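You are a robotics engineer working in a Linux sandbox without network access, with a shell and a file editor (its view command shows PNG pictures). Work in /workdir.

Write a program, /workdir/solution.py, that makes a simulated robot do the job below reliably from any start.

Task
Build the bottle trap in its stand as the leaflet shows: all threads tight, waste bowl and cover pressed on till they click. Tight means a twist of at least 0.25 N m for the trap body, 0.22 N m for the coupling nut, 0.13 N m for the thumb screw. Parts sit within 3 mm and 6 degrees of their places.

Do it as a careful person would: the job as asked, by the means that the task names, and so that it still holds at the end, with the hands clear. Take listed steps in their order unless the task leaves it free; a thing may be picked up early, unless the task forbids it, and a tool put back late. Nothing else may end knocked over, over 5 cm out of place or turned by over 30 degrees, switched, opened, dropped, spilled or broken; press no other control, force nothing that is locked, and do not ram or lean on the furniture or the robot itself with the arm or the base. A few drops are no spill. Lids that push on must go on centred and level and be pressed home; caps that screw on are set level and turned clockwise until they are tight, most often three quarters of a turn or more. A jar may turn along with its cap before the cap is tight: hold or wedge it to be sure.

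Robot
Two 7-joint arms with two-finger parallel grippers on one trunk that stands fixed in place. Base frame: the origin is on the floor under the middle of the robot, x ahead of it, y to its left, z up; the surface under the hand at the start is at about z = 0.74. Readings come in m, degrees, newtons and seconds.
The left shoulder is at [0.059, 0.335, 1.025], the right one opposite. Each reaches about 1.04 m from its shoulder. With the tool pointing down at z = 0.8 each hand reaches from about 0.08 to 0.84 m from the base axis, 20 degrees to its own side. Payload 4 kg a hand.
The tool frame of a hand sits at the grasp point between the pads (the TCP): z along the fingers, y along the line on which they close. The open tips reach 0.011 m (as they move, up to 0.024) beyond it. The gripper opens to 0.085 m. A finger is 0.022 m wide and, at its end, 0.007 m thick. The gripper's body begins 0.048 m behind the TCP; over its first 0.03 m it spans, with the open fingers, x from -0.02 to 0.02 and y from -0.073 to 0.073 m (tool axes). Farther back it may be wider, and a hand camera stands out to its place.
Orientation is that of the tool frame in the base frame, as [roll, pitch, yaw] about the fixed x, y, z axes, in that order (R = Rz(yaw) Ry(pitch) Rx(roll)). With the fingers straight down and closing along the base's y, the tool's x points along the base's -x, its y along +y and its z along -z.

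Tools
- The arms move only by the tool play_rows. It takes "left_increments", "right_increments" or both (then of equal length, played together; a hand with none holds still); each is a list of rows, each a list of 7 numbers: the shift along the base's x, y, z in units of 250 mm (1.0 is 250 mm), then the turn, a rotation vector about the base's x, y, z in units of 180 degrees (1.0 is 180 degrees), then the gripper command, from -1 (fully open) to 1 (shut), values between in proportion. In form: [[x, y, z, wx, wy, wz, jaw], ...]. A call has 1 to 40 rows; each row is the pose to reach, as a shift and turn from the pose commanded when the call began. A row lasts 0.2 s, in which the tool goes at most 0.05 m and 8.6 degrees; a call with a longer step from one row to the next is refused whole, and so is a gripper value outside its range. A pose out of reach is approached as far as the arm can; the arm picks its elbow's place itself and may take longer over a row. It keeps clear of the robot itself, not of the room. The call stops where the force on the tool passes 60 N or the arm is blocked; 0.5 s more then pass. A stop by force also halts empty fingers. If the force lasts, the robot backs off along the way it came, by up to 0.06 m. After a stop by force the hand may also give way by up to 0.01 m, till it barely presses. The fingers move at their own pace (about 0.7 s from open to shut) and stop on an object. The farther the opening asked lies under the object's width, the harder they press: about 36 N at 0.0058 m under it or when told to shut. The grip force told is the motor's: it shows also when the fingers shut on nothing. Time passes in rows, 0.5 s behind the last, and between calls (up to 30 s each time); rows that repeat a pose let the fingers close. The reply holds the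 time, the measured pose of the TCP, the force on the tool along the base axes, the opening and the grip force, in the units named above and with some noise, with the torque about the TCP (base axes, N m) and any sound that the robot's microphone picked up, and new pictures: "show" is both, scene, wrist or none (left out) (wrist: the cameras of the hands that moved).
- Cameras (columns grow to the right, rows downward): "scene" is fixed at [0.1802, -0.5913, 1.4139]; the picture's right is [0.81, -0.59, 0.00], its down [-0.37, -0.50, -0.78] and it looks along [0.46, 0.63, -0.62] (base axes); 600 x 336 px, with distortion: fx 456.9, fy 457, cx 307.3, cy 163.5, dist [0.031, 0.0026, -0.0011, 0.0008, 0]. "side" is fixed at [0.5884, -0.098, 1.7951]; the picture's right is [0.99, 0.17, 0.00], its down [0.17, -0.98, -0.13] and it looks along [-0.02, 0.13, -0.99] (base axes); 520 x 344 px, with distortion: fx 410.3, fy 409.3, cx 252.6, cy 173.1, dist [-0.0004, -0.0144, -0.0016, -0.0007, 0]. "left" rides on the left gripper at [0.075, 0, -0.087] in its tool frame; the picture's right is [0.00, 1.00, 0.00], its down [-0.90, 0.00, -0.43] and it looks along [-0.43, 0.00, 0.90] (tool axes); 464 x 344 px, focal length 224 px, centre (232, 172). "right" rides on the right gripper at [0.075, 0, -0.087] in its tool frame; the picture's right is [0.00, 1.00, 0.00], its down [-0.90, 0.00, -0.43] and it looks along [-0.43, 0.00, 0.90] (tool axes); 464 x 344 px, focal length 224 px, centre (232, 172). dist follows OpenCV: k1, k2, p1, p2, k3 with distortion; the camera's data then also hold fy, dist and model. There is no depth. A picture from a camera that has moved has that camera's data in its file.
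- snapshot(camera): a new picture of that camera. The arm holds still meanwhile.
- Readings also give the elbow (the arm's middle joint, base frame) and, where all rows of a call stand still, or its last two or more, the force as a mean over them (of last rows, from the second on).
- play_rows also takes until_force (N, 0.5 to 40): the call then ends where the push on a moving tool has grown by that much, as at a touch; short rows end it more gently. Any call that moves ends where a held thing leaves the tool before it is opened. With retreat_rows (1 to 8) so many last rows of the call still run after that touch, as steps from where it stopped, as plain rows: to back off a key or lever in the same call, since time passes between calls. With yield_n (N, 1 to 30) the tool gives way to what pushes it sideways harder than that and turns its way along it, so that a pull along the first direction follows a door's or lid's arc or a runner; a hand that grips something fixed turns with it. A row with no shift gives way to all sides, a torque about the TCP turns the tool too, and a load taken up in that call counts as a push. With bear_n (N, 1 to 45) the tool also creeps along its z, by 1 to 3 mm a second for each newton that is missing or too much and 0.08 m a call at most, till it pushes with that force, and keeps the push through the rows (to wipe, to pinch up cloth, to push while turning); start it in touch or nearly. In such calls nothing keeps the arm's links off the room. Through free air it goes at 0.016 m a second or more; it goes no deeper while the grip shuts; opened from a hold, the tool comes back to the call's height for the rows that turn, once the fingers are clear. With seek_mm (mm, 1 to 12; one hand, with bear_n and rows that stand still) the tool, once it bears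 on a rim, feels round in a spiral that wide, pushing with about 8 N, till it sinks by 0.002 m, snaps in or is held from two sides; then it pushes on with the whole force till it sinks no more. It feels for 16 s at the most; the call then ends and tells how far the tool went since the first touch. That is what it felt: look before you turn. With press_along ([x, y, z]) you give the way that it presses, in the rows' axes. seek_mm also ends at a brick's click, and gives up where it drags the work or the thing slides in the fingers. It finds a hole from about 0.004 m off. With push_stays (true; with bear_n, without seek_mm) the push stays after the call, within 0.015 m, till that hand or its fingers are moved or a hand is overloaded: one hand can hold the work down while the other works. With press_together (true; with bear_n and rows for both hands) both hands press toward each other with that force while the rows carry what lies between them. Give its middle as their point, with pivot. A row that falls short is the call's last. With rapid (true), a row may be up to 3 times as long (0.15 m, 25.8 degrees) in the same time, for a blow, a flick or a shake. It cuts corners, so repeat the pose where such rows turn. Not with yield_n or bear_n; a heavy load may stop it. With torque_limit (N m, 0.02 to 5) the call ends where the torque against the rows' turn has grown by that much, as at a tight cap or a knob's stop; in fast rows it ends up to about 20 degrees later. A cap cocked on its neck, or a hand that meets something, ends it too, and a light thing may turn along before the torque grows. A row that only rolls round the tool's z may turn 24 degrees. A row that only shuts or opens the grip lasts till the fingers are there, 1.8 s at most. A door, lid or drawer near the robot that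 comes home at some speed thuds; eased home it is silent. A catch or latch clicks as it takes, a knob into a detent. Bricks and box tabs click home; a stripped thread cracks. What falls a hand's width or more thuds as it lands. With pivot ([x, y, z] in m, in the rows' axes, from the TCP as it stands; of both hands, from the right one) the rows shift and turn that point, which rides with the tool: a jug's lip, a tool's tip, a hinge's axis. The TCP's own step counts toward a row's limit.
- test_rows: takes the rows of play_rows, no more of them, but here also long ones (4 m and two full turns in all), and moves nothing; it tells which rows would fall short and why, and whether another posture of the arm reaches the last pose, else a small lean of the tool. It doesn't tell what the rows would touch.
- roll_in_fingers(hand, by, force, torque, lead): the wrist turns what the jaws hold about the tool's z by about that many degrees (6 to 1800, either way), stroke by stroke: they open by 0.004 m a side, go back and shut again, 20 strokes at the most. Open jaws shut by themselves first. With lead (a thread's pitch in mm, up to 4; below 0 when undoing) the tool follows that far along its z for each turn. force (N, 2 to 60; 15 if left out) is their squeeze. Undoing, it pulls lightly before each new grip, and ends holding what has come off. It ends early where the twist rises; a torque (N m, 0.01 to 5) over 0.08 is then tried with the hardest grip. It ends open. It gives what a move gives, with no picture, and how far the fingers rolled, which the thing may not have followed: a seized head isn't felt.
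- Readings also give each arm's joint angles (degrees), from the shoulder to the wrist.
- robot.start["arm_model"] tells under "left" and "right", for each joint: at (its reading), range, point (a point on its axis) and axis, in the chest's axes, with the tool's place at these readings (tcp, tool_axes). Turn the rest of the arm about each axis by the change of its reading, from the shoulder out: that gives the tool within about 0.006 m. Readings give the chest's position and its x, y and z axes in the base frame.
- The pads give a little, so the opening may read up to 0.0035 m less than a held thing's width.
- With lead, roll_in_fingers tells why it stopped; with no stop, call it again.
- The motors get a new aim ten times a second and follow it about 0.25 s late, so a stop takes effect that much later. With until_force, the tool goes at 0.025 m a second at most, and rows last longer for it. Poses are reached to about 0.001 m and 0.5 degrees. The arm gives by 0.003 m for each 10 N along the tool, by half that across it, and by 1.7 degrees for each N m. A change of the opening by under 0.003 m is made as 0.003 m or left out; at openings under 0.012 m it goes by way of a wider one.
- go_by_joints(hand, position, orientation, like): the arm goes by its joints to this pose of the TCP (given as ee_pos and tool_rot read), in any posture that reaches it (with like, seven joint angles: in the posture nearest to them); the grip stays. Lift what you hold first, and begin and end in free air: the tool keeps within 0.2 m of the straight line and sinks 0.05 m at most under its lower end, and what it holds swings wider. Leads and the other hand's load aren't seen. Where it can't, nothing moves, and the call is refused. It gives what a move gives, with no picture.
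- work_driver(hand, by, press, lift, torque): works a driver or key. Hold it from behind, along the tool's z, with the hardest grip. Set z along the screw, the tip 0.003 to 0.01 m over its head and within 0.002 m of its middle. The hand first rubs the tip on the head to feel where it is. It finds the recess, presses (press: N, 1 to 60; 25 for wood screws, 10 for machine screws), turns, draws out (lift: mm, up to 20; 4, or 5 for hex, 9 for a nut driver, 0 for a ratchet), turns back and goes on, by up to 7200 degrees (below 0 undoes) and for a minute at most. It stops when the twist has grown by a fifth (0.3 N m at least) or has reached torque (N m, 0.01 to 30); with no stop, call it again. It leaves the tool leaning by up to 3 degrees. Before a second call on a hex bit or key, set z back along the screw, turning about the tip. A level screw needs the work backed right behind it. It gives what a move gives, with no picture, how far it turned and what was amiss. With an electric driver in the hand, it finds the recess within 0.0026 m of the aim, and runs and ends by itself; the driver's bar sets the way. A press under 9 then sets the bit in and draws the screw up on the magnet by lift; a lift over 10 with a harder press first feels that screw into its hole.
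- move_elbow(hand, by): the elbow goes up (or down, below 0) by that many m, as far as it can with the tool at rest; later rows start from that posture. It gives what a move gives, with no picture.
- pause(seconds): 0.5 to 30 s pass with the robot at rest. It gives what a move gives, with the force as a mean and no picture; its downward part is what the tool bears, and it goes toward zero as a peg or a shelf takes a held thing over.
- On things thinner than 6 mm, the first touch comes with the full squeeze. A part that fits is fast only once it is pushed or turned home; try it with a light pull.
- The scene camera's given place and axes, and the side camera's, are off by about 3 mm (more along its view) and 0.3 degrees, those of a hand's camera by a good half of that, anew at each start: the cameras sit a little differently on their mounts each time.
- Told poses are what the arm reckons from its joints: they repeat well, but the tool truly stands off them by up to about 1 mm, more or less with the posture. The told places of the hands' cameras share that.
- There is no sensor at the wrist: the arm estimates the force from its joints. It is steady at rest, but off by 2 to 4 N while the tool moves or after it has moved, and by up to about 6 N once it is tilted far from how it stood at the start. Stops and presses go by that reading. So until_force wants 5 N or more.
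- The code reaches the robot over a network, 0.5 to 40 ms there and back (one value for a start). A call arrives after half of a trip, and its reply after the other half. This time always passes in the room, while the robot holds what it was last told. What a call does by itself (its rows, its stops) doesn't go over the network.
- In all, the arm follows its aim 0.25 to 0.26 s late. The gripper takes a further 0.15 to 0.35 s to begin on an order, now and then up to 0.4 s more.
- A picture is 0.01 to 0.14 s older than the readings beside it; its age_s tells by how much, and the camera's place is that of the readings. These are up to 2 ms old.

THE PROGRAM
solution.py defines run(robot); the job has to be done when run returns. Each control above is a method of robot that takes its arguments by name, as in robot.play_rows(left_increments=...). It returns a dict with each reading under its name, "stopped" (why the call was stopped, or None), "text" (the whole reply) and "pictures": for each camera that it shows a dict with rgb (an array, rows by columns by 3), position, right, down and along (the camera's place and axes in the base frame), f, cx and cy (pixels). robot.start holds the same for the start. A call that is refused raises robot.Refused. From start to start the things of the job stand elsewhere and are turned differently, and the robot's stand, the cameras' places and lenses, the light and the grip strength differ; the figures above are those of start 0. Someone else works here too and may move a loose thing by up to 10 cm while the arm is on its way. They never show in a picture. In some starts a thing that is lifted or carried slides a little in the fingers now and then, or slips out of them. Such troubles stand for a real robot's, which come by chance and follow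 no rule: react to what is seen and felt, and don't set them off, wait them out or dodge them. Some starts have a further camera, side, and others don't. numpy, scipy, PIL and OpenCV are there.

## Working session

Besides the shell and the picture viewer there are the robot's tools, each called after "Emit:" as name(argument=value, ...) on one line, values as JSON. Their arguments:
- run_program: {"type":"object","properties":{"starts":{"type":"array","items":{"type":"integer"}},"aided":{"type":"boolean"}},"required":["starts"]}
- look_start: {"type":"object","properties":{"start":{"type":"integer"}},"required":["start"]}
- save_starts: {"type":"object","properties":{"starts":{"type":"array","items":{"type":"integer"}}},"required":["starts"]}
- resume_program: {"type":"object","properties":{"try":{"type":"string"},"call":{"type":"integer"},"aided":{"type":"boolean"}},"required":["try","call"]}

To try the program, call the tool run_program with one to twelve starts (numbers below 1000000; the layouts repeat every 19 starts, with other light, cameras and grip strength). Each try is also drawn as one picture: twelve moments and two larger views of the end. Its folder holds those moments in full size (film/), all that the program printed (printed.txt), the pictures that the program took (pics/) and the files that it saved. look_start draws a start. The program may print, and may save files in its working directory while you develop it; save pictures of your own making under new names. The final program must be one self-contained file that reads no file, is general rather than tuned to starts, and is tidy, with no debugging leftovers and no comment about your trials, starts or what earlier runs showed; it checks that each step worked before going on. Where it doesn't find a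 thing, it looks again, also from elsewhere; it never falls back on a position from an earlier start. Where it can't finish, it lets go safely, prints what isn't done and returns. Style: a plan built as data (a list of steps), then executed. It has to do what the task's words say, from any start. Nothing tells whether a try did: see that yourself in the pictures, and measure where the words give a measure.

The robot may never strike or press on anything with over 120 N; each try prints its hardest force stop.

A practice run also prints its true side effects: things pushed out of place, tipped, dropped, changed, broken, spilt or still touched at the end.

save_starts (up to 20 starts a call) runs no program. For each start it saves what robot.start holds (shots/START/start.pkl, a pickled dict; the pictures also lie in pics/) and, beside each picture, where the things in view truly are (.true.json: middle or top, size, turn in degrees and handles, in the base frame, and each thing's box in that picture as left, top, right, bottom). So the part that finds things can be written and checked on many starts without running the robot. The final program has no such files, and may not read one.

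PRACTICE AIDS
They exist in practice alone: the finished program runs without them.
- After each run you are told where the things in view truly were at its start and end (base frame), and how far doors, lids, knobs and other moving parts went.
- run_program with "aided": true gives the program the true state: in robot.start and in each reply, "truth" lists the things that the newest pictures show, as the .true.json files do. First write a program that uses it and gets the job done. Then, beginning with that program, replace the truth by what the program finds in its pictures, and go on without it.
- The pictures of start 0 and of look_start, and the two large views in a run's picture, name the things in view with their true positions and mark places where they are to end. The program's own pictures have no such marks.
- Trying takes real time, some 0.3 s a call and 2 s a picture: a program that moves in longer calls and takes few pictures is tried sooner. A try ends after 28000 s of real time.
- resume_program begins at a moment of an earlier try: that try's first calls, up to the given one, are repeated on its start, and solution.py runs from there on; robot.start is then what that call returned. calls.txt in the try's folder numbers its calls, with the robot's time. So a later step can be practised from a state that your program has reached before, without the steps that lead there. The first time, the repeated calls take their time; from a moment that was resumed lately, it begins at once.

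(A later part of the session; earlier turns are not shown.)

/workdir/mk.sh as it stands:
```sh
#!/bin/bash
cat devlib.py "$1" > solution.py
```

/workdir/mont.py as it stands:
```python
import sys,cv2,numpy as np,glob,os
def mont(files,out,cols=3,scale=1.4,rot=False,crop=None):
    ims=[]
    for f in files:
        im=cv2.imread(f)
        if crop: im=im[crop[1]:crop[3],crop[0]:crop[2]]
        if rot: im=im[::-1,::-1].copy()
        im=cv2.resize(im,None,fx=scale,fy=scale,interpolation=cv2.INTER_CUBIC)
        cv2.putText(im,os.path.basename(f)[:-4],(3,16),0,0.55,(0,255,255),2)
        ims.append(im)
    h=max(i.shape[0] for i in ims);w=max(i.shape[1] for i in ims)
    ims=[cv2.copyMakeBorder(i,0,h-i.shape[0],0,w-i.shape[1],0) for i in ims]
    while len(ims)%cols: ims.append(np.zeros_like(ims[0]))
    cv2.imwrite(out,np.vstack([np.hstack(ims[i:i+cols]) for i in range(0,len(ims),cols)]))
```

View /workdir/start0/pics/000_scene.png

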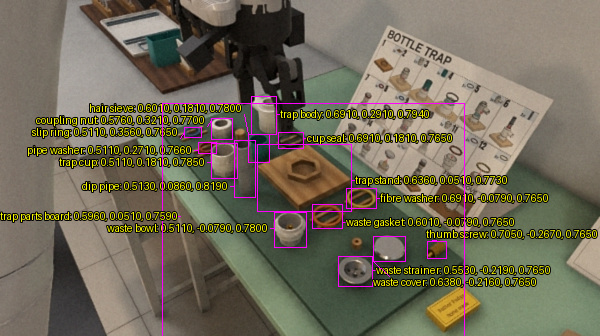

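```bash
cd /workdir; ls v runs/002_start0/pics; cat e1.py
```

```text
runs/002_start0/pics:
000_left.json
000_left.png
000_right.json
000_right.png
000_scene.json
000_scene.png
000_side.json
000_side.png
004_right.json
004_right.png
007_right.json
007_right.png
009_right.json
009_right.png
011_right.json
011_right.png
014_right.json
014_right.png
016_right.json
016_right.png
018_right.json
018_right.png
021_right.json
021_right.png
023_right.json
023_right.png
027_right.json
027_right.png
029_right.json
029_right.png
031_right.json
031_right.png
034_right.json
034_right.png
037_right.json
037_right.png
040_right.json
040_right.png
045_left.json
045_left.png
047_left.json
047_left.png
049_left.json
049_left.png
051_left.json
051_left.png
055_left.json
055_left.png
058_left.json
058_left.png
062_left.json
062_left.png
065_left.json
065_left.png

v:
a.png
all_scene.png
b.png
c.png
s0_left.png
s0_right.png
s0_scene.png
s0_side.png
def run(robot):
    L=Arm(robot,'left');R=Arm(robot,'right')
    o=L.go([0.45,0.40,1.1]); print(o['text'])
    R.go([0.55,-0.1,1.1]);R.info()
    for (x,z) in [(0.915,0.93),(0.868,0.857),(0.825,0.79)]:
        for y in [0.075,-0.065,-0.2]:
            R.look([x,y,z],0.165,0,32 if z>0.8 else 22);R.info()
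    R.go(R.p+[-0.1,0,0.15],DOWN)
    R.look([0.636,0.051,0.78],0.19,0,-25);R.info()
    R.look([0.553,-0.219,0.77],0.17,0,0);R.info()
    R.look([0.638,-0.216,0.77],0.17,0,25);R.info()
    R.look([0.705,-0.267,0.77],0.17,0,0);R.info()
    R.go(R.p+[0,0,0.1])
    R.look([0.511,-0.079,0.79],0.17,0,0);R.info()
    R.look([0.511,-0.079,0.79],0.17,0,35);R.info()
    R.go(R.p+[0,0,0.1])
    R.go([0.4,-0.3,1.1],DOWN)
    L.look([0.511,0.181,0.80],0.17,0,35);L.info()
    L.look([0.511,0.181,0.81],0.17,0,0);L.info()
    L.look([0.511,0.271,0.78],0.16,0,10);L.info()
    L.look([0.576,0.321,0.78],0.16,0,10);L.info()
    L.go(L.p+[0,0,0.1])
    L.look([0.691,0.291,0.82],0.17,0,25);L.info()
    L.go(L.p+[0,0,0.1])
    L.look([0.601,0.181,0.81],0.17,0,-15);L.info()
    L.go([0.35,0.2,1.0])
    L.look([0.513,0.086,0.83],0.2,0,40);L.info()
    L.go([0.35,0.3,1.1],DOWN)
    print(robot.snapshot(camera='left').keys())
```

```bash
cd /workdir; python3 -c "
from mont import mont
p='runs/002_start0/pics/'
mont([p+f'{i:03d}_right.png' for i in (4,7,9,11,14,16,18,21,23)],'v/a.png',3,1.3,True)"
```

```text
(no output)
```

View /workdir/v/a.png

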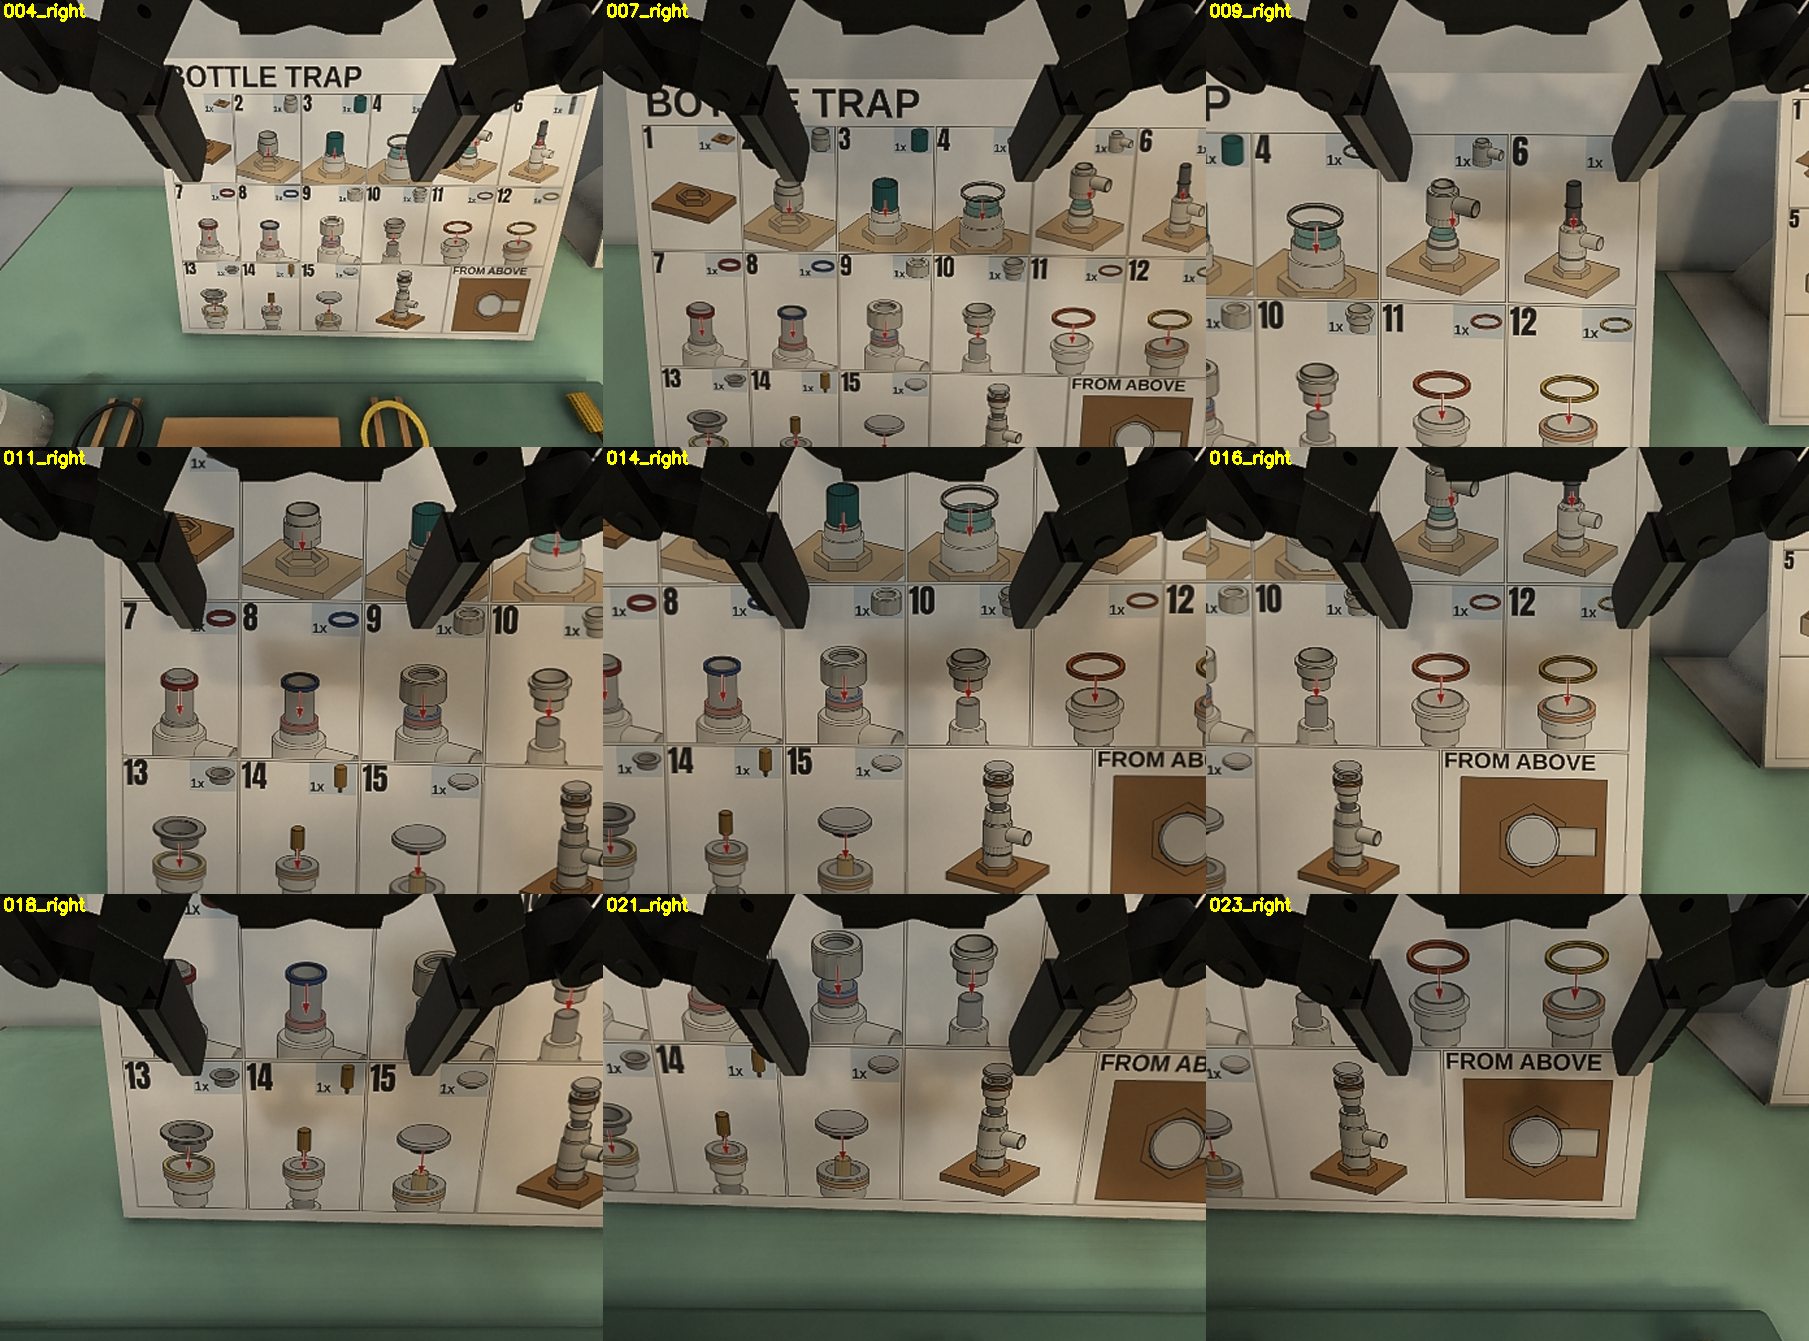

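```bash
cd /workdir; cat > devlib.py <<'EOF'
import numpy as np, cv2, pickle
from scipy.spatial.transform import Rotation as Rot
np.set_printoptions(suppress=True,precision=4,linewidth=200)
DOWN=np.diag([-1.,1.,-1.])
def rz(a): return Rot.from_euler('z',a,degrees=True).as_matrix()
def ry(a): return Rot.from_euler('y',a,degrees=True).as_matrix()
def rx(a): return Rot.from_euler('x',a,degrees=True).as_matrix()
CAM=np.array([0.075,0,-0.087])
TRUTH={}
def seen(o):
    for t in o.get('truth') or []: TRUTH[t['name']]=t
    return o
class Arm:
    def __init__(s,robot,side):
        s.r=robot;s.side=side;s.take(robot.start if side+'_ee_pos' in robot.start else robot.pause(seconds=0.5));s.pc,s.Rc=s.p,s.R
        s.jaw=1. if s.g>10 else jawfor(s.w)
    def take(s,o):
        s.o=seen(o);k=s.side
        s.p=np.array(o[k+'_ee_pos']);s.R=Rot.from_euler('xyz',o[k+'_tool_rot'],degrees=True).as_matrix()
        s.F=np.array(o[k+'_force']);s.T=np.array(o[k+'_ft_torque']);s.w=o[k+'_width'];s.g=o[k+'_grasp_force'];s.q=np.array(o[k+'_joint angles'])
        return o
    def sync(s): s.pc,s.Rc=s.p,s.R
    def play(s,rows,**kw):
        o=s.take(s.r.play_rows(**{s.side+'_increments':[list(map(float,r)) for r in rows]},**kw))
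        r=np.array(rows[-1]);s.pc=s.pc+r[:3]*0.25;s.Rc=Rot.from_rotvec(r[3:6]*np.pi).as_matrix()@s.Rc
        if o['stopped'] or 'bear_n' in kw or 'yield_n' in kw or np.linalg.norm(s.pc-s.p)>0.006: s.sync()
        return o
    def go(s,p=None,R=None,jaw=None,step=0.045,rstep=8.,hold=0,yaw=None,**kw):
        p=s.pc if p is None else np.array(p,float)
        if yaw is not None: R=rz(yaw)@s.Rc
        R=s.Rc if R is None else R
        if jaw is not None: s.jaw=jaw
        d=p-s.pc;w=Rot.from_matrix(R@s.Rc.T).as_rotvec(degrees=True) if yaw is None else np.array([0,0,yaw])
        n=max(1,int(np.ceil(max(np.linalg.norm(d)/step,np.linalg.norm(w)/rstep))))
        left=n
        while left:
            m=min(left,40-hold);left-=m
            rows=[[*(d*i/n/0.25),*(w*i/n/180),s.jaw] for i in range(1,m+1)]
            o=s.play(rows+[rows[-1]]*hold,**kw)
            if o['stopped']: break
        return o
    def up(s,dz,**kw): return s.go(s.pc+[0,0,dz],**kw)
    def grip(s,jaw):
        s.jaw=jaw
        return s.play([[0,0,0,0,0,0,jaw]])
    def snap(s):
        return seen(s.r.snapshot(camera=s.side))['pictures'][s.side]
    def look(s,target,dist,yaw=0,pitch=0):
        R=rz(yaw)@ry(-pitch)@DOWN
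        a=R@np.array([-0.43,0,0.903])
        o=s.go(np.array(target)-a*dist-R@CAM,R)
        return s.snap()
    def yaw(s): v=s.R@DOWN.T;return np.degrees(np.arctan2(v[1,0],v[0,0]))
    def info(s,tag=''):
        t=s.o['text'];snd=[l for l in t.split('\n') if 'ound' in l or 'roll' in l.lower() and 'tool_rot' not in l or 'felt' in l]
        print(tag,s.side[0],np.round(s.p*1000,1),'yaw',round(s.yaw(),1),'F',s.F,'T',s.T,'w',round(s.w*1000,1),'g',s.g,'q7',s.q[6],(s.o['stopped'] or '')[:160],*snd)
def tip(w):
    s=0.643-(0.0425-w/2)/0.05715
    return 0.011+0.05715*(np.sqrt(1-s*s)-0.766)
def jawfor(w): return float(np.clip(1-2*w/0.085,-1,1))
def tr(robot,*names,cam='scene'):
    seen(robot.snapshot(camera=cam))
    for n in names:
        t=TRUTH[n];print('   ',n,t['centre'],'yaw',t['yaw'],'tilt',t['tilt'],t['foot_top_z'])
def pick(A,xy,ztip,w,yaw=0,extra=0.02,high=1.0,jaw=1):
    p=np.array([xy[0],xy[1],ztip+tip(w)])
    A.go([A.pc[0],A.pc[1],max(high,A.pc[2])])
    A.go([p[0],p[1],high],rz(yaw)@DOWN,jaw=jawfor(w+extra))
    A.go(p+[0,0,0.03]);A.go(p,step=0.015);A.grip(jaw);A.info('pick');A.up(0.02,step=0.01);A.go([p[0],p[1],high])
def place(A,xy,ztip,w,yaw=0,above=0.025,f=8):
    p=np.array([xy[0],xy[1],ztip+tip(w)])
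    A.go([p[0],p[1],A.pc[2]],rz(yaw)@DOWN);A.go(p+[0,0,above]);A.snap()
    A.go(p-[0,0,0.006],step=0.002,until_force=f);A.info('place tip z %.1f'%((A.p[2]-tip(w))*1000))
def free(A,w,high=1.0):
    A.grip(jawfor(w+0.016));A.up(0.03);A.go([A.pc[0],A.pc[1],max(high,A.pc[2])])
EOF
cat > e5.py <<'EOF'
def run(robot):
    L=Arm(robot,'left');R=Arm(robot,'right');T=TRUTH
    S=T['trap stand']['centre'][:2];B=0.756
    R.go([0.42,-0.38,1.1],DOWN)
    pick(L,T['trap cup']['centre'],B+0.044,0.052,0,high=0.95)
    place(L,S,B+0.018+0.044,0.052,0);print(L.o['text']);free(L,0.052,0.95);L.snap();tr(robot,'trap cup')
    pick(L,T['hair sieve']['centre'],B+0.035,0.045,0,high=0.95)
    place(L,S,B+0.018+0.019+0.035,0.045,0,above=0.05);free(L,0.045,0.95);L.snap();tr(robot,'hair sieve')
    pick(L,T['cup seal']['centre'],B+0.0065,0.060,0,extra=0.01,high=0.95);L.snap()
    place(L,S,B+0.018+0.0414-0.0005,0.060,0,above=0.04);free(L,0.06,0.95);L.snap();tr(robot,'cup seal')
    c=np.array(T['trap body']['centre'][:2])-[0,0.02]
    pick(L,c,B+0.066,0.042,90,high=1.0);L.snap()
    place(L,S,B+0.018+0.0464+0.066,0.042,90,above=0.04);L.snap();tr(robot,'trap body')
    for i in range(8):
        L.play([[0,0,0,0,0,-6*k/180,1] for k in range(1,3)],bear_n=8,torque_limit=0.4);L.info('turn');tr(robot,'trap body')
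EOF
./mk.sh e5.py
```

```text
(no output)
```

Emit:
run_program(starts=[7], aided=true)

```text
start 7: the program ran to its end; ended at 88 s after 80 calls; force stops 0; side effects: st body is still touched; picture: runs/006_start7/film.png
truly, at the start (base frame, m): trap cup middle [0.461, 0.131, 0.785], turned -90.0 degrees; hair sieve middle [0.46, 0.032, 0.78], turned -22.0 degrees; cup seal middle [0.641, 0.131, 0.765], turned -90.0 degrees; dip pipe middle [0.551, 0.221, 0.819], turned -90.0 degrees; pipe washer middle [0.461, 0.221, 0.766], turned -90.0 degrees; slip ring middle [0.461, 0.306, 0.765], turned -90.0 degrees; waste gasket middle [0.551, -0.129, 0.765], turned -90.0 degrees; fibre washer middle [0.641, -0.129, 0.765], turned -90.0 degrees; waste strainer middle [0.478, -0.285, 0.765], turned -161.0 degrees; trap body middle [0.641, 0.241, 0.794], turned 90.0 degrees; coupling nut middle [0.544, 0.335, 0.77], turned 14.0 degrees; waste bowl middle [0.461, -0.129, 0.78], turned -90.0 degrees; thumb screw middle [0.492, -0.203, 0.765], turned -143.0 degrees; waste cover middle [0.59, -0.21, 0.765], turned 71.0 degrees; trap stand middle [0.586, 0.001, 0.773], turned -90.0 degrees; trap parts board middle [0.546, 0.001, 0.759], turned -90.0 degrees
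truly, at the end (base frame, m): trap cup middle [0.518, 0.122, 0.785], turned -90.0 degrees; hair sieve middle [0.588, -0.001, 0.8], turned -24.0 degrees; cup seal middle [0.641, 0.132, 0.765], turned -90.0 degrees; dip pipe middle [0.551, 0.221, 0.819], turned -90.0 degrees; pipe washer middle [0.461, 0.221, 0.766], turned -90.0 degrees; slip ring middle [0.461, 0.306, 0.765], turned -90.0 degrees; waste gasket middle [0.551, -0.129, 0.765], turned -90.0 degrees; fibre washer middle [0.641, -0.129, 0.765], turned -90.0 degrees; waste strainer middle [0.478, -0.285, 0.765], turned -161.0 degrees; trap body middle [0.607, -0.003, 0.828], turned -8.0 degrees; coupling nut middle [0.544, 0.335, 0.77], turned 14.0 degrees; waste bowl middle [0.461, -0.129, 0.78], turned -90.0 degrees; thumb screw middle [0.491, -0.201, 0.765], turned 126.0 degrees; waste cover middle [0.59, -0.21, 0.765], turned 71.0 degrees; trap stand middle [0.586, 0.001, 0.773], turned -90.0 degrees; trap parts board middle [0.546, 0.001, 0.759], turned -90.0 degrees
truly, parts that move: brown mailer left inner wall turns from 90 (shut) to 0 (open) degrees: 0 at the start, 0 to 0 on the way, 0 at the end; brown mailer left wall top turns from 90 (shut) to 0 (open) degrees: 0 at the start, 0 to 0 on the way, 0 at the end
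ght_joint angles: [-54.6, 13.6, -58.7, 87.8, 11.5, 85.1, 175.8]
right_elbow: [0.108, -0.4109, 1.435]
left joints allow a turn about the tool's z of: [50.0, -350.0]
chest position: [0.0001, -0.0001, 1.0247]
chest axes: [[1.0, 0.0, 0.0], [0.0, 1.0, 0.0], [0.0, 0.0, 1.0]]
    trap cup [0.518, 0.121, 0.785] yaw -90.0 tilt 0 [0.756, 0.814]
pick l [459.7  31.7 812.7] yaw 0.1 F [-1.6 -0.1  2.5] T [ 0.15 -0.35  0.  ] w 44.8 g 35.6 q7 116.5 
place tip z 821.7 l [586.2   0.7 843.6] yaw 0.1 F [-0.2  0.3  2.2] T [-0.12 -0.04  0.22] w 44.8 g 35.4 q7 130.0 
    hair sieve [0.586, 0.0, 0.8] yaw -22.0 tilt 0 [0.776, 0.825]
pick l [642.2 126.3 786.7] yaw -0.3 F [-1.1 -4.   6.7] T [-0.15 -0.1   0.11] w 0.0 g 29.1 q7 141.4 
place tip z 809.5 l [586.8   1.  828.5] yaw 0.1 F [-1.1  0.5  1.5] T [ 0.   -0.2   0.11] w 0.0 g 28.7 q7 130.0 
    cup seal [0.641, 0.132, 0.765] yaw -90.0 tilt 0 [0.763, 0.768]
pick l [644.3 215.6 845.2] yaw 90.2 F [-1.6 -0.7  1.3] T [ 0.05 -0.24  0.11] w 42.0 g 36.0 q7 68.2 
place tip z 881.2 l [586.9   0.8 903.5] yaw 90.2 F [-1.  -1.2  0.5] T [ 0.21 -0.22  0.15] w 42.0 g 35.2 q7 49.6 
    trap body [0.587, 0.021, 0.852] yaw 88.0 tilt 0 [0.814, 0.89]
turn l [586.6   1.2 899.3] yaw 78.0 F [-1.3 -1.6  0.9] T [ 0.22 -0.29  0.12] w 42.0 g 35.6 q7 60.5 
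    trap body [0.591, 0.02, 0.848] yaw 76.0 tilt 0 [0.81, 0.886]
turn l [586.2   0.2 894.5] yaw 66.2 F [-0.1 -1.2  0.3] T [0.27 0.01 0.08] w 42.0 g 35.8 q7 71.0 
    trap body [0.595, 0.018, 0.843] yaw 64.0 tilt 0 [0.805, 0.881]
turn l [586.8   1.5 888.9] yaw 54.0 F [-0.7 -2.1  0.6] T [ 0.17 -0.1   0.16] w 42.0 g 35.6 q7 82.0 
    trap body [0.599, 0.017, 0.838] yaw 52.0 tilt 0 [0.8, 0.876]
turn l [586.5   1.4 883. ] yaw 42.3 F [-1.  -1.4  1. ] T [ 0.17 -0.12  0.15] w 42.0 g 35.4 q7 92.4 
    trap body [0.602, 0.014, 0.832] yaw 40.0 tilt 0 [0.794, 0.87]
turn l [586.5   1.1 879.3] yaw 30.1 F [-2.1 -0.9  0.3] T [ 0.13 -0.39  0.1 ] w 42.0 g 35.8 q7 103.3 
    trap body [0.604, 0.011, 0.828] yaw 28.0 tilt 0 [0.79, 0.866]
turn l [586.6  -0.1 879.5] yaw 18.2 F [-1.   0.4  5.5] T [ 0.   -0.05  0.06] w 42.0 g 35.9 q7 113.9 
    trap body [0.606, 0.006, 0.828] yaw 16.0 tilt 0 [0.79, 0.866]
turn l [586.3   0.3 879.4] yaw 6.3 F [-2.2  0.1  7. ] T [ 0.33 -0.11  0.04] w 42.0 g 35.4 q7 124.8 
    trap body [0.606, 0.002, 0.828] yaw 4.0 tilt 0 [0.79, 0.866]
turn l [587.5   0.1 879.1] yaw -5.8 F [-0.1 -1.   6.7] T [ 0.08 -0.17  0.06] w 42.0 g 35.3 q7 136.0 
    trap body [0.607, -0.003, 0.828] yaw -8.0 tilt 0 [0.79, 0.866]
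```

```bash
cd /workdir; head -c 3500 runs/006_start7/printed.txt; head -20 runs/006_start7/calls.txt; ls runs/006_start7/pics | grep png
```

```text
pick l [460.9 130.6 820.8] yaw -0.0 F [-1.9 -0.7  1. ] T [ 0.09 -0.32  0.08] w 0.0 g 28.7 q7 124.8 
place tip z 811.9 l [586.3   1.1 832.6] yaw 0.1 F [-0.6 -1.4  1.5] T [ 0.22 -0.11  0.12] w 0.0 g 29.1 q7 129.7 
clock: 17.1
left_ee_pos: [0.5863, 0.0011, 0.8326]
left_tool_rot: [179.9, 0.0, -179.9]
left_force: [-0.6, -1.4, 1.5]
left_ft_torque: [0.22, -0.11, 0.12]
left_width: 0.0
left_grasp_force: 29.1
left_joint angles: [17.1, 58.2, -35.6, 61.2, 32.0, 69.5, 129.7]
left_elbow: [0.402, 0.2309, 1.2501]
right_ee_pos: [0.4197, -0.3806, 1.1001]
right_tool_rot: [179.9, 0.1, -179.8]
right_force: [1.1, -1.5, -1.4]
right_ft_torque: [0.21, 0.1, -0.16]
right_width: 0.0852
right_grasp_force: 0.1
right_joint angles: [-54.6, 13.6, -58.7, 87.8, 11.5, 85.1, 175.8]
right_elbow: [0.108, -0.4109, 1.435]
left joints allow a turn about the tool's z of: [50.0, -350.0]
chest position: [0.0001, -0.0001, 1.0247]
chest axes: [[1.0, 0.0, 0.0], [0.0, 1.0, 0.0], [0.0, 0.0, 1.0]]
    trap cup [0.518, 0.121, 0.785] yaw -90.0 tilt 0 [0.756, 0.814]
pick l [459.7  31.7 812.7] yaw 0.1 F [-1.6 -0.1  2.5] T [ 0.15 -0.35  0.  ] w 44.8 g 35.6 q7 116.5 
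place tip z 821.7 l [586.2   0.7 843.6] yaw 0.1 F [-0.2  0.3  2.2] T [-0.12 -0.04  0.22] w 44.8 g 35.4 q7 130.0 
    hair sieve [0.586, 0.0, 0.8] yaw -22.0 tilt 0 [0.776, 0.825]
pick l [642.2 126.3 786.7] yaw -0.3 F [-1.1 -4.   6.7] T [-0.15 -0.1   0.11] w 0.0 g 29.1 q7 141.4 
place tip z 809.5 l [586.8   1.  828.5] yaw 0.1 F [-1.1  0.5  1.5] T [ 0.   -0.2   0.11] w 0.0 g 28.7 q7 130.0 
    cup seal [0.641, 0.132, 0.765] yaw -90.0 tilt 0 [0.763, 0.768]
pick l [644.3 215.6 845.2] yaw 90.2 F [-1.6 -0.7  1.3] T [ 0.05 -0.24  0.11] w 42.0 g 36.0 q7 68.2 
place tip z 881.2 l [586.9   0.8 903.5] yaw 90.2 F [-1.  -1.2  0.5] T [ 0.21 -0.22  0.15] w 42.0 g 35.2 q7 49.6 
    trap body [0.587, 0.021, 0.852] yaw 88.0 tilt 0 [0.814, 0.89]
turn l [586.6   1.2 899.3] yaw 78.0 F [-1.3 -1.6  0.9] T [ 0.22 -0.29  0.12] w 42.0 g 35.6 q7 60.5 
    trap body [0.591, 0.02, 0.848] yaw 76.0 tilt 0 [0.81, 0.886]
turn l [586.2   0.2 894.5] yaw 66.2 F [-0.1 -1.2  0.3] T [0.27 0.01 0.08] w 42.0 g 35.8 q7 71.0 
    trap body [0.595, 0.018, 0.843] yaw 64.0 tilt 0 [0.805, 0.881]
turn l [586.8   1.5 888.9] yaw 54.0 F [-0.7 -2.1  0.6] T [ 0.17 -0.1   0.16] w 42.0 g 35.6 q7 82.0 
    trap body [0.599, 0.017, 0.838] yaw 52.0 tilt 0 [0.8, 0.876]
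turn l [586.5   1.4 883. ] yaw 42.3 F [-1.  -1.4  1. ] T [ 0.17 -0.12  0.15] w 42.0 g 35.4 q7 92.4 
    trap body [0.602, 0.014, 0.832] yaw 40.0 tilt 0 [0.794, 0.87]
turn l [586.5   1.1 879.3] yaw 30.1 F [-2.1 -0.9  0.3] T [ 0.13 -0.39  0.1 ] w 42.0 g 35.8 q7 103.3 
    trap body [0.604, 0.011, 0.828] yaw 28.0 tilt 0 [0.79, 0.866]
turn l [586.6  -0.1 879.5] yaw 18.2 F [-1.   0.4  5.5] T [ 0.   -0.05  0.06] w 42.0 g 35.9 q7 113.9 
    trap body [0.606, 0.006, 0.828] yaw 16.0 tilt 0 [0.79, 0.866]
turn l [586.3   0.3 879.4] yaw 6.3 F [-2.2  0.1  7. ] T [ 0.33 -0.11  0.04] w 42.0 g 35.4 q7 124.8 
    trap body [0.606, 0.002, 0.828] yaw 4.0 tilt 0 [0.79, 0.866]
turn l [587.5   0.1 879.1] yaw -5.8 F [-0.1 -1.   6.7] T [ 0.08 -0.17  0.06] w 42.0 g 35.3 q7 136.0 
    trap body [0.607, -0.003, 0.828] yaw -8.0 tilt 0 [0.79, 0.866]
1 1.9 s play_rows
2 2.6 s play_rows
3 4.3 s play_rows
4 5.4 s play_rows
5 6.6 s play_rows
6 8.5 s play_rows
7 9.6 s play_rows
8 10.9 s play_rows
9 12.4 s play_rows
10 13.3 s play_rows
11 13.3 s snapshot
12 17.1 s play_rows
13 18.6 s play_rows
14 19.3 s play_rows
15 20.2 s play_rows
16 20.2 s snapshot
17 20.3 s snapshot
18 21.0 s play_rows
19 22.3 s play_rows
20 23.6 s play_rows
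000_left.png
000_right.png
000_scene.png
000_side.png
013_left.png
019_left.png
020_scene.png
031_left.png
037_left.png
038_scene.png
047_left.png
051_left.png
057_left.png
058_scene.png
068_left.png
071_left.png
074_left.png
075_scene.png
077_scene.png
079_scene.png
081_scene.png
083_scene.png
085_scene.png
087_scene.png
089_scene.png
091_scene.png
```

View /workdir/runs/006_start7/film.png

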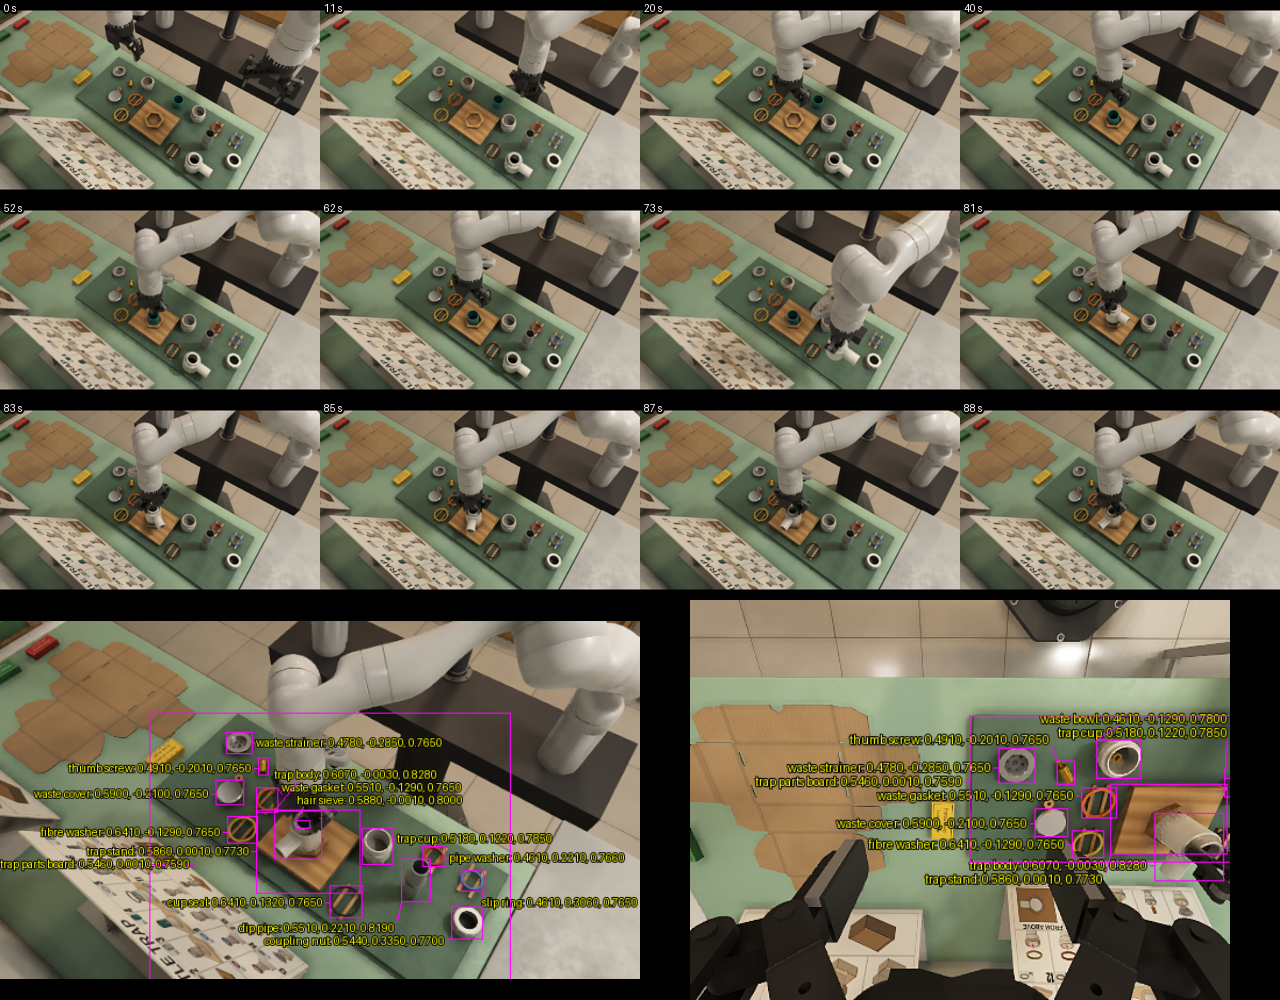

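```bash
cd /workdir; cat >> devlib.py <<'EOF'
def where(name):
    t=TRUTH[name];c=np.array(t['centre'][:2])
    if name=='trap body': c=c-0.02*np.array([np.cos(np.radians(t['yaw'])),np.sin(np.radians(t['yaw']))])
    return c
def pickn(A,name,ztip,w,yaw=0,extra=0.02,high=1.0,jaw=1):
    A.go([A.pc[0],A.pc[1],max(high,A.pc[2])])
    for k in range(4):
        xy=where(name);p=np.array([xy[0],xy[1],ztip+tip(w)])
        A.go([p[0],p[1],high],yaw=yaw-round(A.yaw()),jaw=jawfor(w+extra));A.go(None,rz(yaw)@DOWN)
        A.go(p+[0,0,0.04]);A.snap()
        if np.linalg.norm(where(name)-xy)<0.002:
            A.go(p,step=0.015);A.grip(jaw);A.info('pick '+name)
            if A.w>0.004: break
            A.grip(jawfor(w+extra))
        A.go([p[0],p[1],high]);A.snap()
    A.up(0.02,step=0.01);A.go([p[0],p[1],high])
EOF
cat > e5.py <<'EOF'
def run(robot):
    L=Arm(robot,'left');R=Arm(robot,'right');T=TRUTH
    S=T['trap stand']['centre'][:2];B=0.756
    R.go([0.42,-0.38,1.1],rz(-40)@DOWN)
    pickn(L,'trap cup',B+0.044,0.052,0,high=0.95)
    place(L,S,B+0.02+0.044,0.052,0);free(L,0.052,0.95);L.snap();tr(robot,'trap cup')
    pickn(L,'hair sieve',B+0.035,0.045,0,high=0.95)
    place(L,S,B+0.02+0.019+0.035,0.045,0,above=0.05);free(L,0.045,0.95);L.snap();tr(robot,'hair sieve')
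    pickn(L,'cup seal',B+0.007,0.060,40,extra=0.01,high=0.95);L.snap()
    place(L,S,B+0.02+0.0414,0.060,40,above=0.04);free(L,0.06,0.95);L.snap();tr(robot,'cup seal')
    pickn(L,'trap body',B+0.066,0.042,180,high=1.0);L.snap()
    place(L,S,B+0.02+0.0464+0.066,0.042,180,above=0.04);L.snap();tr(robot,'trap body')
    for i in range(8):
        L.play([[0,0,0,0,0,-6*k/180,1] for k in range(1,5)],bear_n=8,torque_limit=0.4);L.info('turn');tr(robot,'trap body')
EOF
./mk.sh e5.py; sed -i "s/snd=\[l for l in t.split('\\\\n') if .*\]/snd=[l for l in t.split('\\\\n') if not l.startswith(('clock','left','right','chest'))]/" devlib.py; grep -n "snd=" devlib.py; ./mk.sh e5.py
```

```text
55:        t=s.o['text'];snd=[l for l in t.split('\n') if not l.startswith(('clock','left','right','chest'))]
```

Emit:
run_program(starts=[7], aided=true)

```text
start 7: the program ran to its end; ended at 93 s after 88 calls; force stops 0; side effects: st body is still touched; picture: runs/007_start7/film.png
truly, at the start (base frame, m): trap cup middle [0.461, 0.131, 0.785], turned -90.0 degrees; hair sieve middle [0.46, 0.032, 0.78], turned -22.0 degrees; cup seal middle [0.641, 0.131, 0.765], turned -90.0 degrees; dip pipe middle [0.551, 0.221, 0.819], turned -90.0 degrees; pipe washer middle [0.461, 0.221, 0.766], turned -90.0 degrees; slip ring middle [0.461, 0.306, 0.765], turned -90.0 degrees; waste gasket middle [0.551, -0.129, 0.765], turned -90.0 degrees; fibre washer middle [0.641, -0.129, 0.765], turned -90.0 degrees; waste strainer middle [0.478, -0.285, 0.765], turned -161.0 degrees; trap body middle [0.641, 0.241, 0.794], turned 90.0 degrees; coupling nut middle [0.544, 0.335, 0.77], turned 14.0 degrees; waste bowl middle [0.461, -0.129, 0.78], turned -90.0 degrees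; thumb screw middle [0.492, -0.203, 0.765], turned -143.0 degrees; waste cover middle [0.59, -0.21, 0.765], turned 71.0 degrees; trap stand middle [0.586, 0.001, 0.773], turned -90.0 degrees; trap parts board middle [0.546, 0.001, 0.759], turned -90.0 degrees
truly, at the end (base frame, m): trap cup middle [0.586, 0.001, 0.805], turned -92.0 degrees; hair sieve middle [0.587, 0.001, 0.819], turned -25.0 degrees; cup seal middle [0.586, 0.002, 0.818], turned -92.0 degrees; dip pipe middle [0.551, 0.221, 0.819], turned -90.0 degrees; pipe washer middle [0.461, 0.221, 0.766], turned -90.0 degrees; slip ring middle [0.461, 0.306, 0.765], turned -90.0 degrees; waste gasket middle [0.551, -0.129, 0.765], turned -90.0 degrees; fibre washer middle [0.641, -0.129, 0.765], turned -90.0 degrees; waste strainer middle [0.478, -0.285, 0.765], turned -161.0 degrees; trap body middle [0.582, -0.018, 0.864], turned -102.0 degrees; coupling nut middle [0.544, 0.335, 0.77], turned 14.0 degrees; waste bowl middle [0.461, -0.129, 0.78], turned -90.0 degrees; thumb screw middle [0.491, -0.201, 0.765], turned 126.0 degrees; waste cover middle [0.59, -0.21, 0.765], turned 71.0 degrees; trap stand middle [0.586, 0.001, 0.773], turned -90.0 degrees; trap parts board middle [0.546, 0.001, 0.759], turned -90.0 degrees
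truly, parts that move: brown mailer left inner wall turns from 90 (shut) to 0 (open) degrees: 0 at the start, 0 to 0 on the way, 0 at the end; brown mailer left wall top turns from 90 (shut) to 0 (open) degrees: 0 at the start, 0 to 0 on the way, 0 at the end
-0.01  0.05] w 27.2 g 35.7 q7 105.1 
place tip z 849.3 l [585.9   0.3 868.3] yaw 39.9 F [-1.2  0.4  2.1] T [-0.08 -0.15  0.1 ] w 27.2 g 35.8 q7 94.6 stopped in row 9 (left hand): the force on the tool changed by as much as was asked; the commanded pose now lies on the row's line, as far along as the tool got stopped in row 9 (left hand): the force on the tool changed by as much as was asked; the commanded pose now lies on the row's line, as far along as the tool got
    cup seal [0.586, 0.001, 0.818] yaw -89.0 tilt 0 [0.816, 0.821]
pick trap body l [640.8 221.6 842.5] yaw 179.8 F [-1.8 -0.8  1.1] T [ 0.19 -0.32  0.  ] w 42.0 g 35.7 q7 -10.1 
place tip z 891.4 l [586.2   1.2 913.7] yaw 179.8 F [-0.4 -1.5  1.5] T [ 0.19 -0.09  0.05] w 42.0 g 35.5 q7 -31.7 stopped in row 23 (left hand): the force on the tool changed by as much as was asked; the commanded pose now lies on the row's line, as far along as the tool go stopped in row 23 (left hand): the force on the tool changed by as much as was asked; the commanded pose now lies on the row's line, as far along as the tool got
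    trap body [0.586, 0.021, 0.865] yaw 90.0 tilt 0 [0.827, 0.903]
turn l [586.1   1.1 913.5] yaw 155.8 F [-2.2 -1.   8.4] T [ 0.   -0.17  0.11] w 42.0 g 36.1 q7 -10.0 
    trap body [0.594, 0.019, 0.865] yaw 66.0 tilt 0 [0.827, 0.903]
turn l [585.9   1.6 913.3] yaw 132.1 F [-1.1 -1.2  5.6] T [ 0.05 -0.04  0.12] w 42.0 g 36.1 q7 11.5 
    trap body [0.601, 0.015, 0.865] yaw 42.0 tilt 0 [0.827, 0.903]
turn l [586.1   1.6 913.2] yaw 108.2 F [-1.8 -0.1  7.1] T [ 0.08 -0.08  0.07] w 42.0 g 35.9 q7 33.2 
    trap body [0.605, 0.007, 0.865] yaw 18.0 tilt 0 [0.826, 0.903]
turn l [586.2   1.8 913.1] yaw 84.1 F [-1.1  0.4  7.2] T [0.17 0.13 0.12] w 42.0 g 35.4 q7 55.1 
    trap body [0.606, -0.001, 0.864] yaw -6.0 tilt 0 [0.826, 0.903]
turn l [586.4   1.7 913. ] yaw 60.2 F [-0.6  0.5  5.5] T [0.09 0.23 0.07] w 42.0 g 35.8 q7 76.8 
    trap body [0.603, -0.009, 0.864] yaw -30.0 tilt 0 [0.826, 0.902]
turn l [586.5   1.6 912.8] yaw 35.9 F [-1.3  0.4  7.9] T [ 0.11 -0.13  0.12] w 42.0 g 35.1 q7 98.8 
    trap body [0.598, -0.015, 0.864] yaw -54.0 tilt 0 [0.826, 0.902]
turn l [586.7   1.6 912.7] yaw 12.0 F [-2.1 -0.6  7. ] T [ 0.41 -0.13  0.2 ] w 42.0 g 35.8 q7 120.7 
    trap body [0.59, -0.018, 0.864] yaw -78.0 tilt 0 [0.826, 0.902]
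turn l [586.    1.4 912.6] yaw -12.0 F [-0.1 -1.5  6.6] T [ 0.31 -0.02  0.15] w 42.0 g 35.6 q7 142.4 
    trap body [0.582, -0.018, 0.864] yaw -102.0 tilt 0 [0.826, 0.902]
```

```bash
cd /workdir; head -c 2200 runs/007_start7/printed.txt | cut -c1-330; tail -20 runs/007_start7/calls.txt | head -8; python3 -c "
from mont import mont;import glob
f=sorted(glob.glob('runs/007_start7/pics/*_left.png'))[1:]
print(len(f));mont(f,'v/a.png',4,1.0,True)"
```

```text
pick trap cup l [461.2 131.1 820.7] yaw 0.1 F [-0.9 -0.3  0.3] T [ 0.1  -0.21  0.15] w 52.0 g 35.0 q7 124.8 
place tip z 820.2 l [586.3   0.7 840.9] yaw 0.1 F [-1.  -1.6  1.9] T [ 0.34 -0.17  0.07] w 52.0 g 35.2 q7 129.9 stopped in row 16 (left hand): the force on the tool changed by as much as was asked; the commanded pose now lies on the row's line, as far along as the tool go stopped in row 16 (left hand): the force on the tool chan
    trap cup [0.586, 0.001, 0.805] yaw -90.0 tilt 0 [0.776, 0.834]
pick hair sieve l [459.4  32.3 813.1] yaw 0.0 F [-1.9 -0.4  1.1] T [ 0.03 -0.28  0.1 ] w 44.8 g 35.0 q7 116.5 
place tip z 834.0 l [586.4   1.4 855.9] yaw -0.0 F [-1.4  0.7  2.6] T [-0.03 -0.19  0.13] w 44.8 g 36.0 q7 130.4 stopped in row 27 (left hand): the force on the tool changed by as much as was asked; the commanded pose now lies on the row's line, as far along as the tool go stopped in row 27 (left hand): the force on the tool cha
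    hair sieve [0.587, 0.001, 0.819] yaw -22.0 tilt 0 [0.795, 0.844]
pick cup seal l [641.2 131.6 787. ] yaw 39.9 F [-2.7  0.4  7.1] T [ 0.33 -0.01  0.05] w 27.2 g 35.7 q7 105.1 
place tip z 849.3 l [585.9   0.3 868.3] yaw 39.9 F [-1.2  0.4  2.1] T [-0.08 -0.15  0.1 ] w 27.2 g 35.8 q7 94.6 stopped in row 9 (left hand): the force on the tool changed by as much as was asked; the commanded pose now lies on the row's line, as far along as the tool got stopped in row 9 (left hand): the force on the tool chang
    cup seal [0.586, 0.001, 0.818] yaw -89.0 tilt 0 [0.816, 0.821]
pick trap body l [640.8 221.6 842.5] yaw 179.8 F [-1.8 -0.8  1.1] T [ 0.19 -0.32  0.  ] w 42.0 g 35.7 q7 -10.1 
place tip z 891.4 l [586.2   1.2 913.7] yaw 179.8 F [-0.4 -1.5  1.5] T [ 0.19 -0.09  0.05] w 42.0 g 35.5 q7 -31.7 stopped in row 23 (left hand): the force on the tool changed by as much as was asked; the commanded pose now lies on the row's line, as 
69 77.0 s snapshot
70 82.3 s play_rows
71 82.3 s snapshot
72 82.3 s snapshot
73 83.6 s play_rows
74 83.7 s snapshot
75 85.0 s play_rows
76 85.0 s snapshot
14
```

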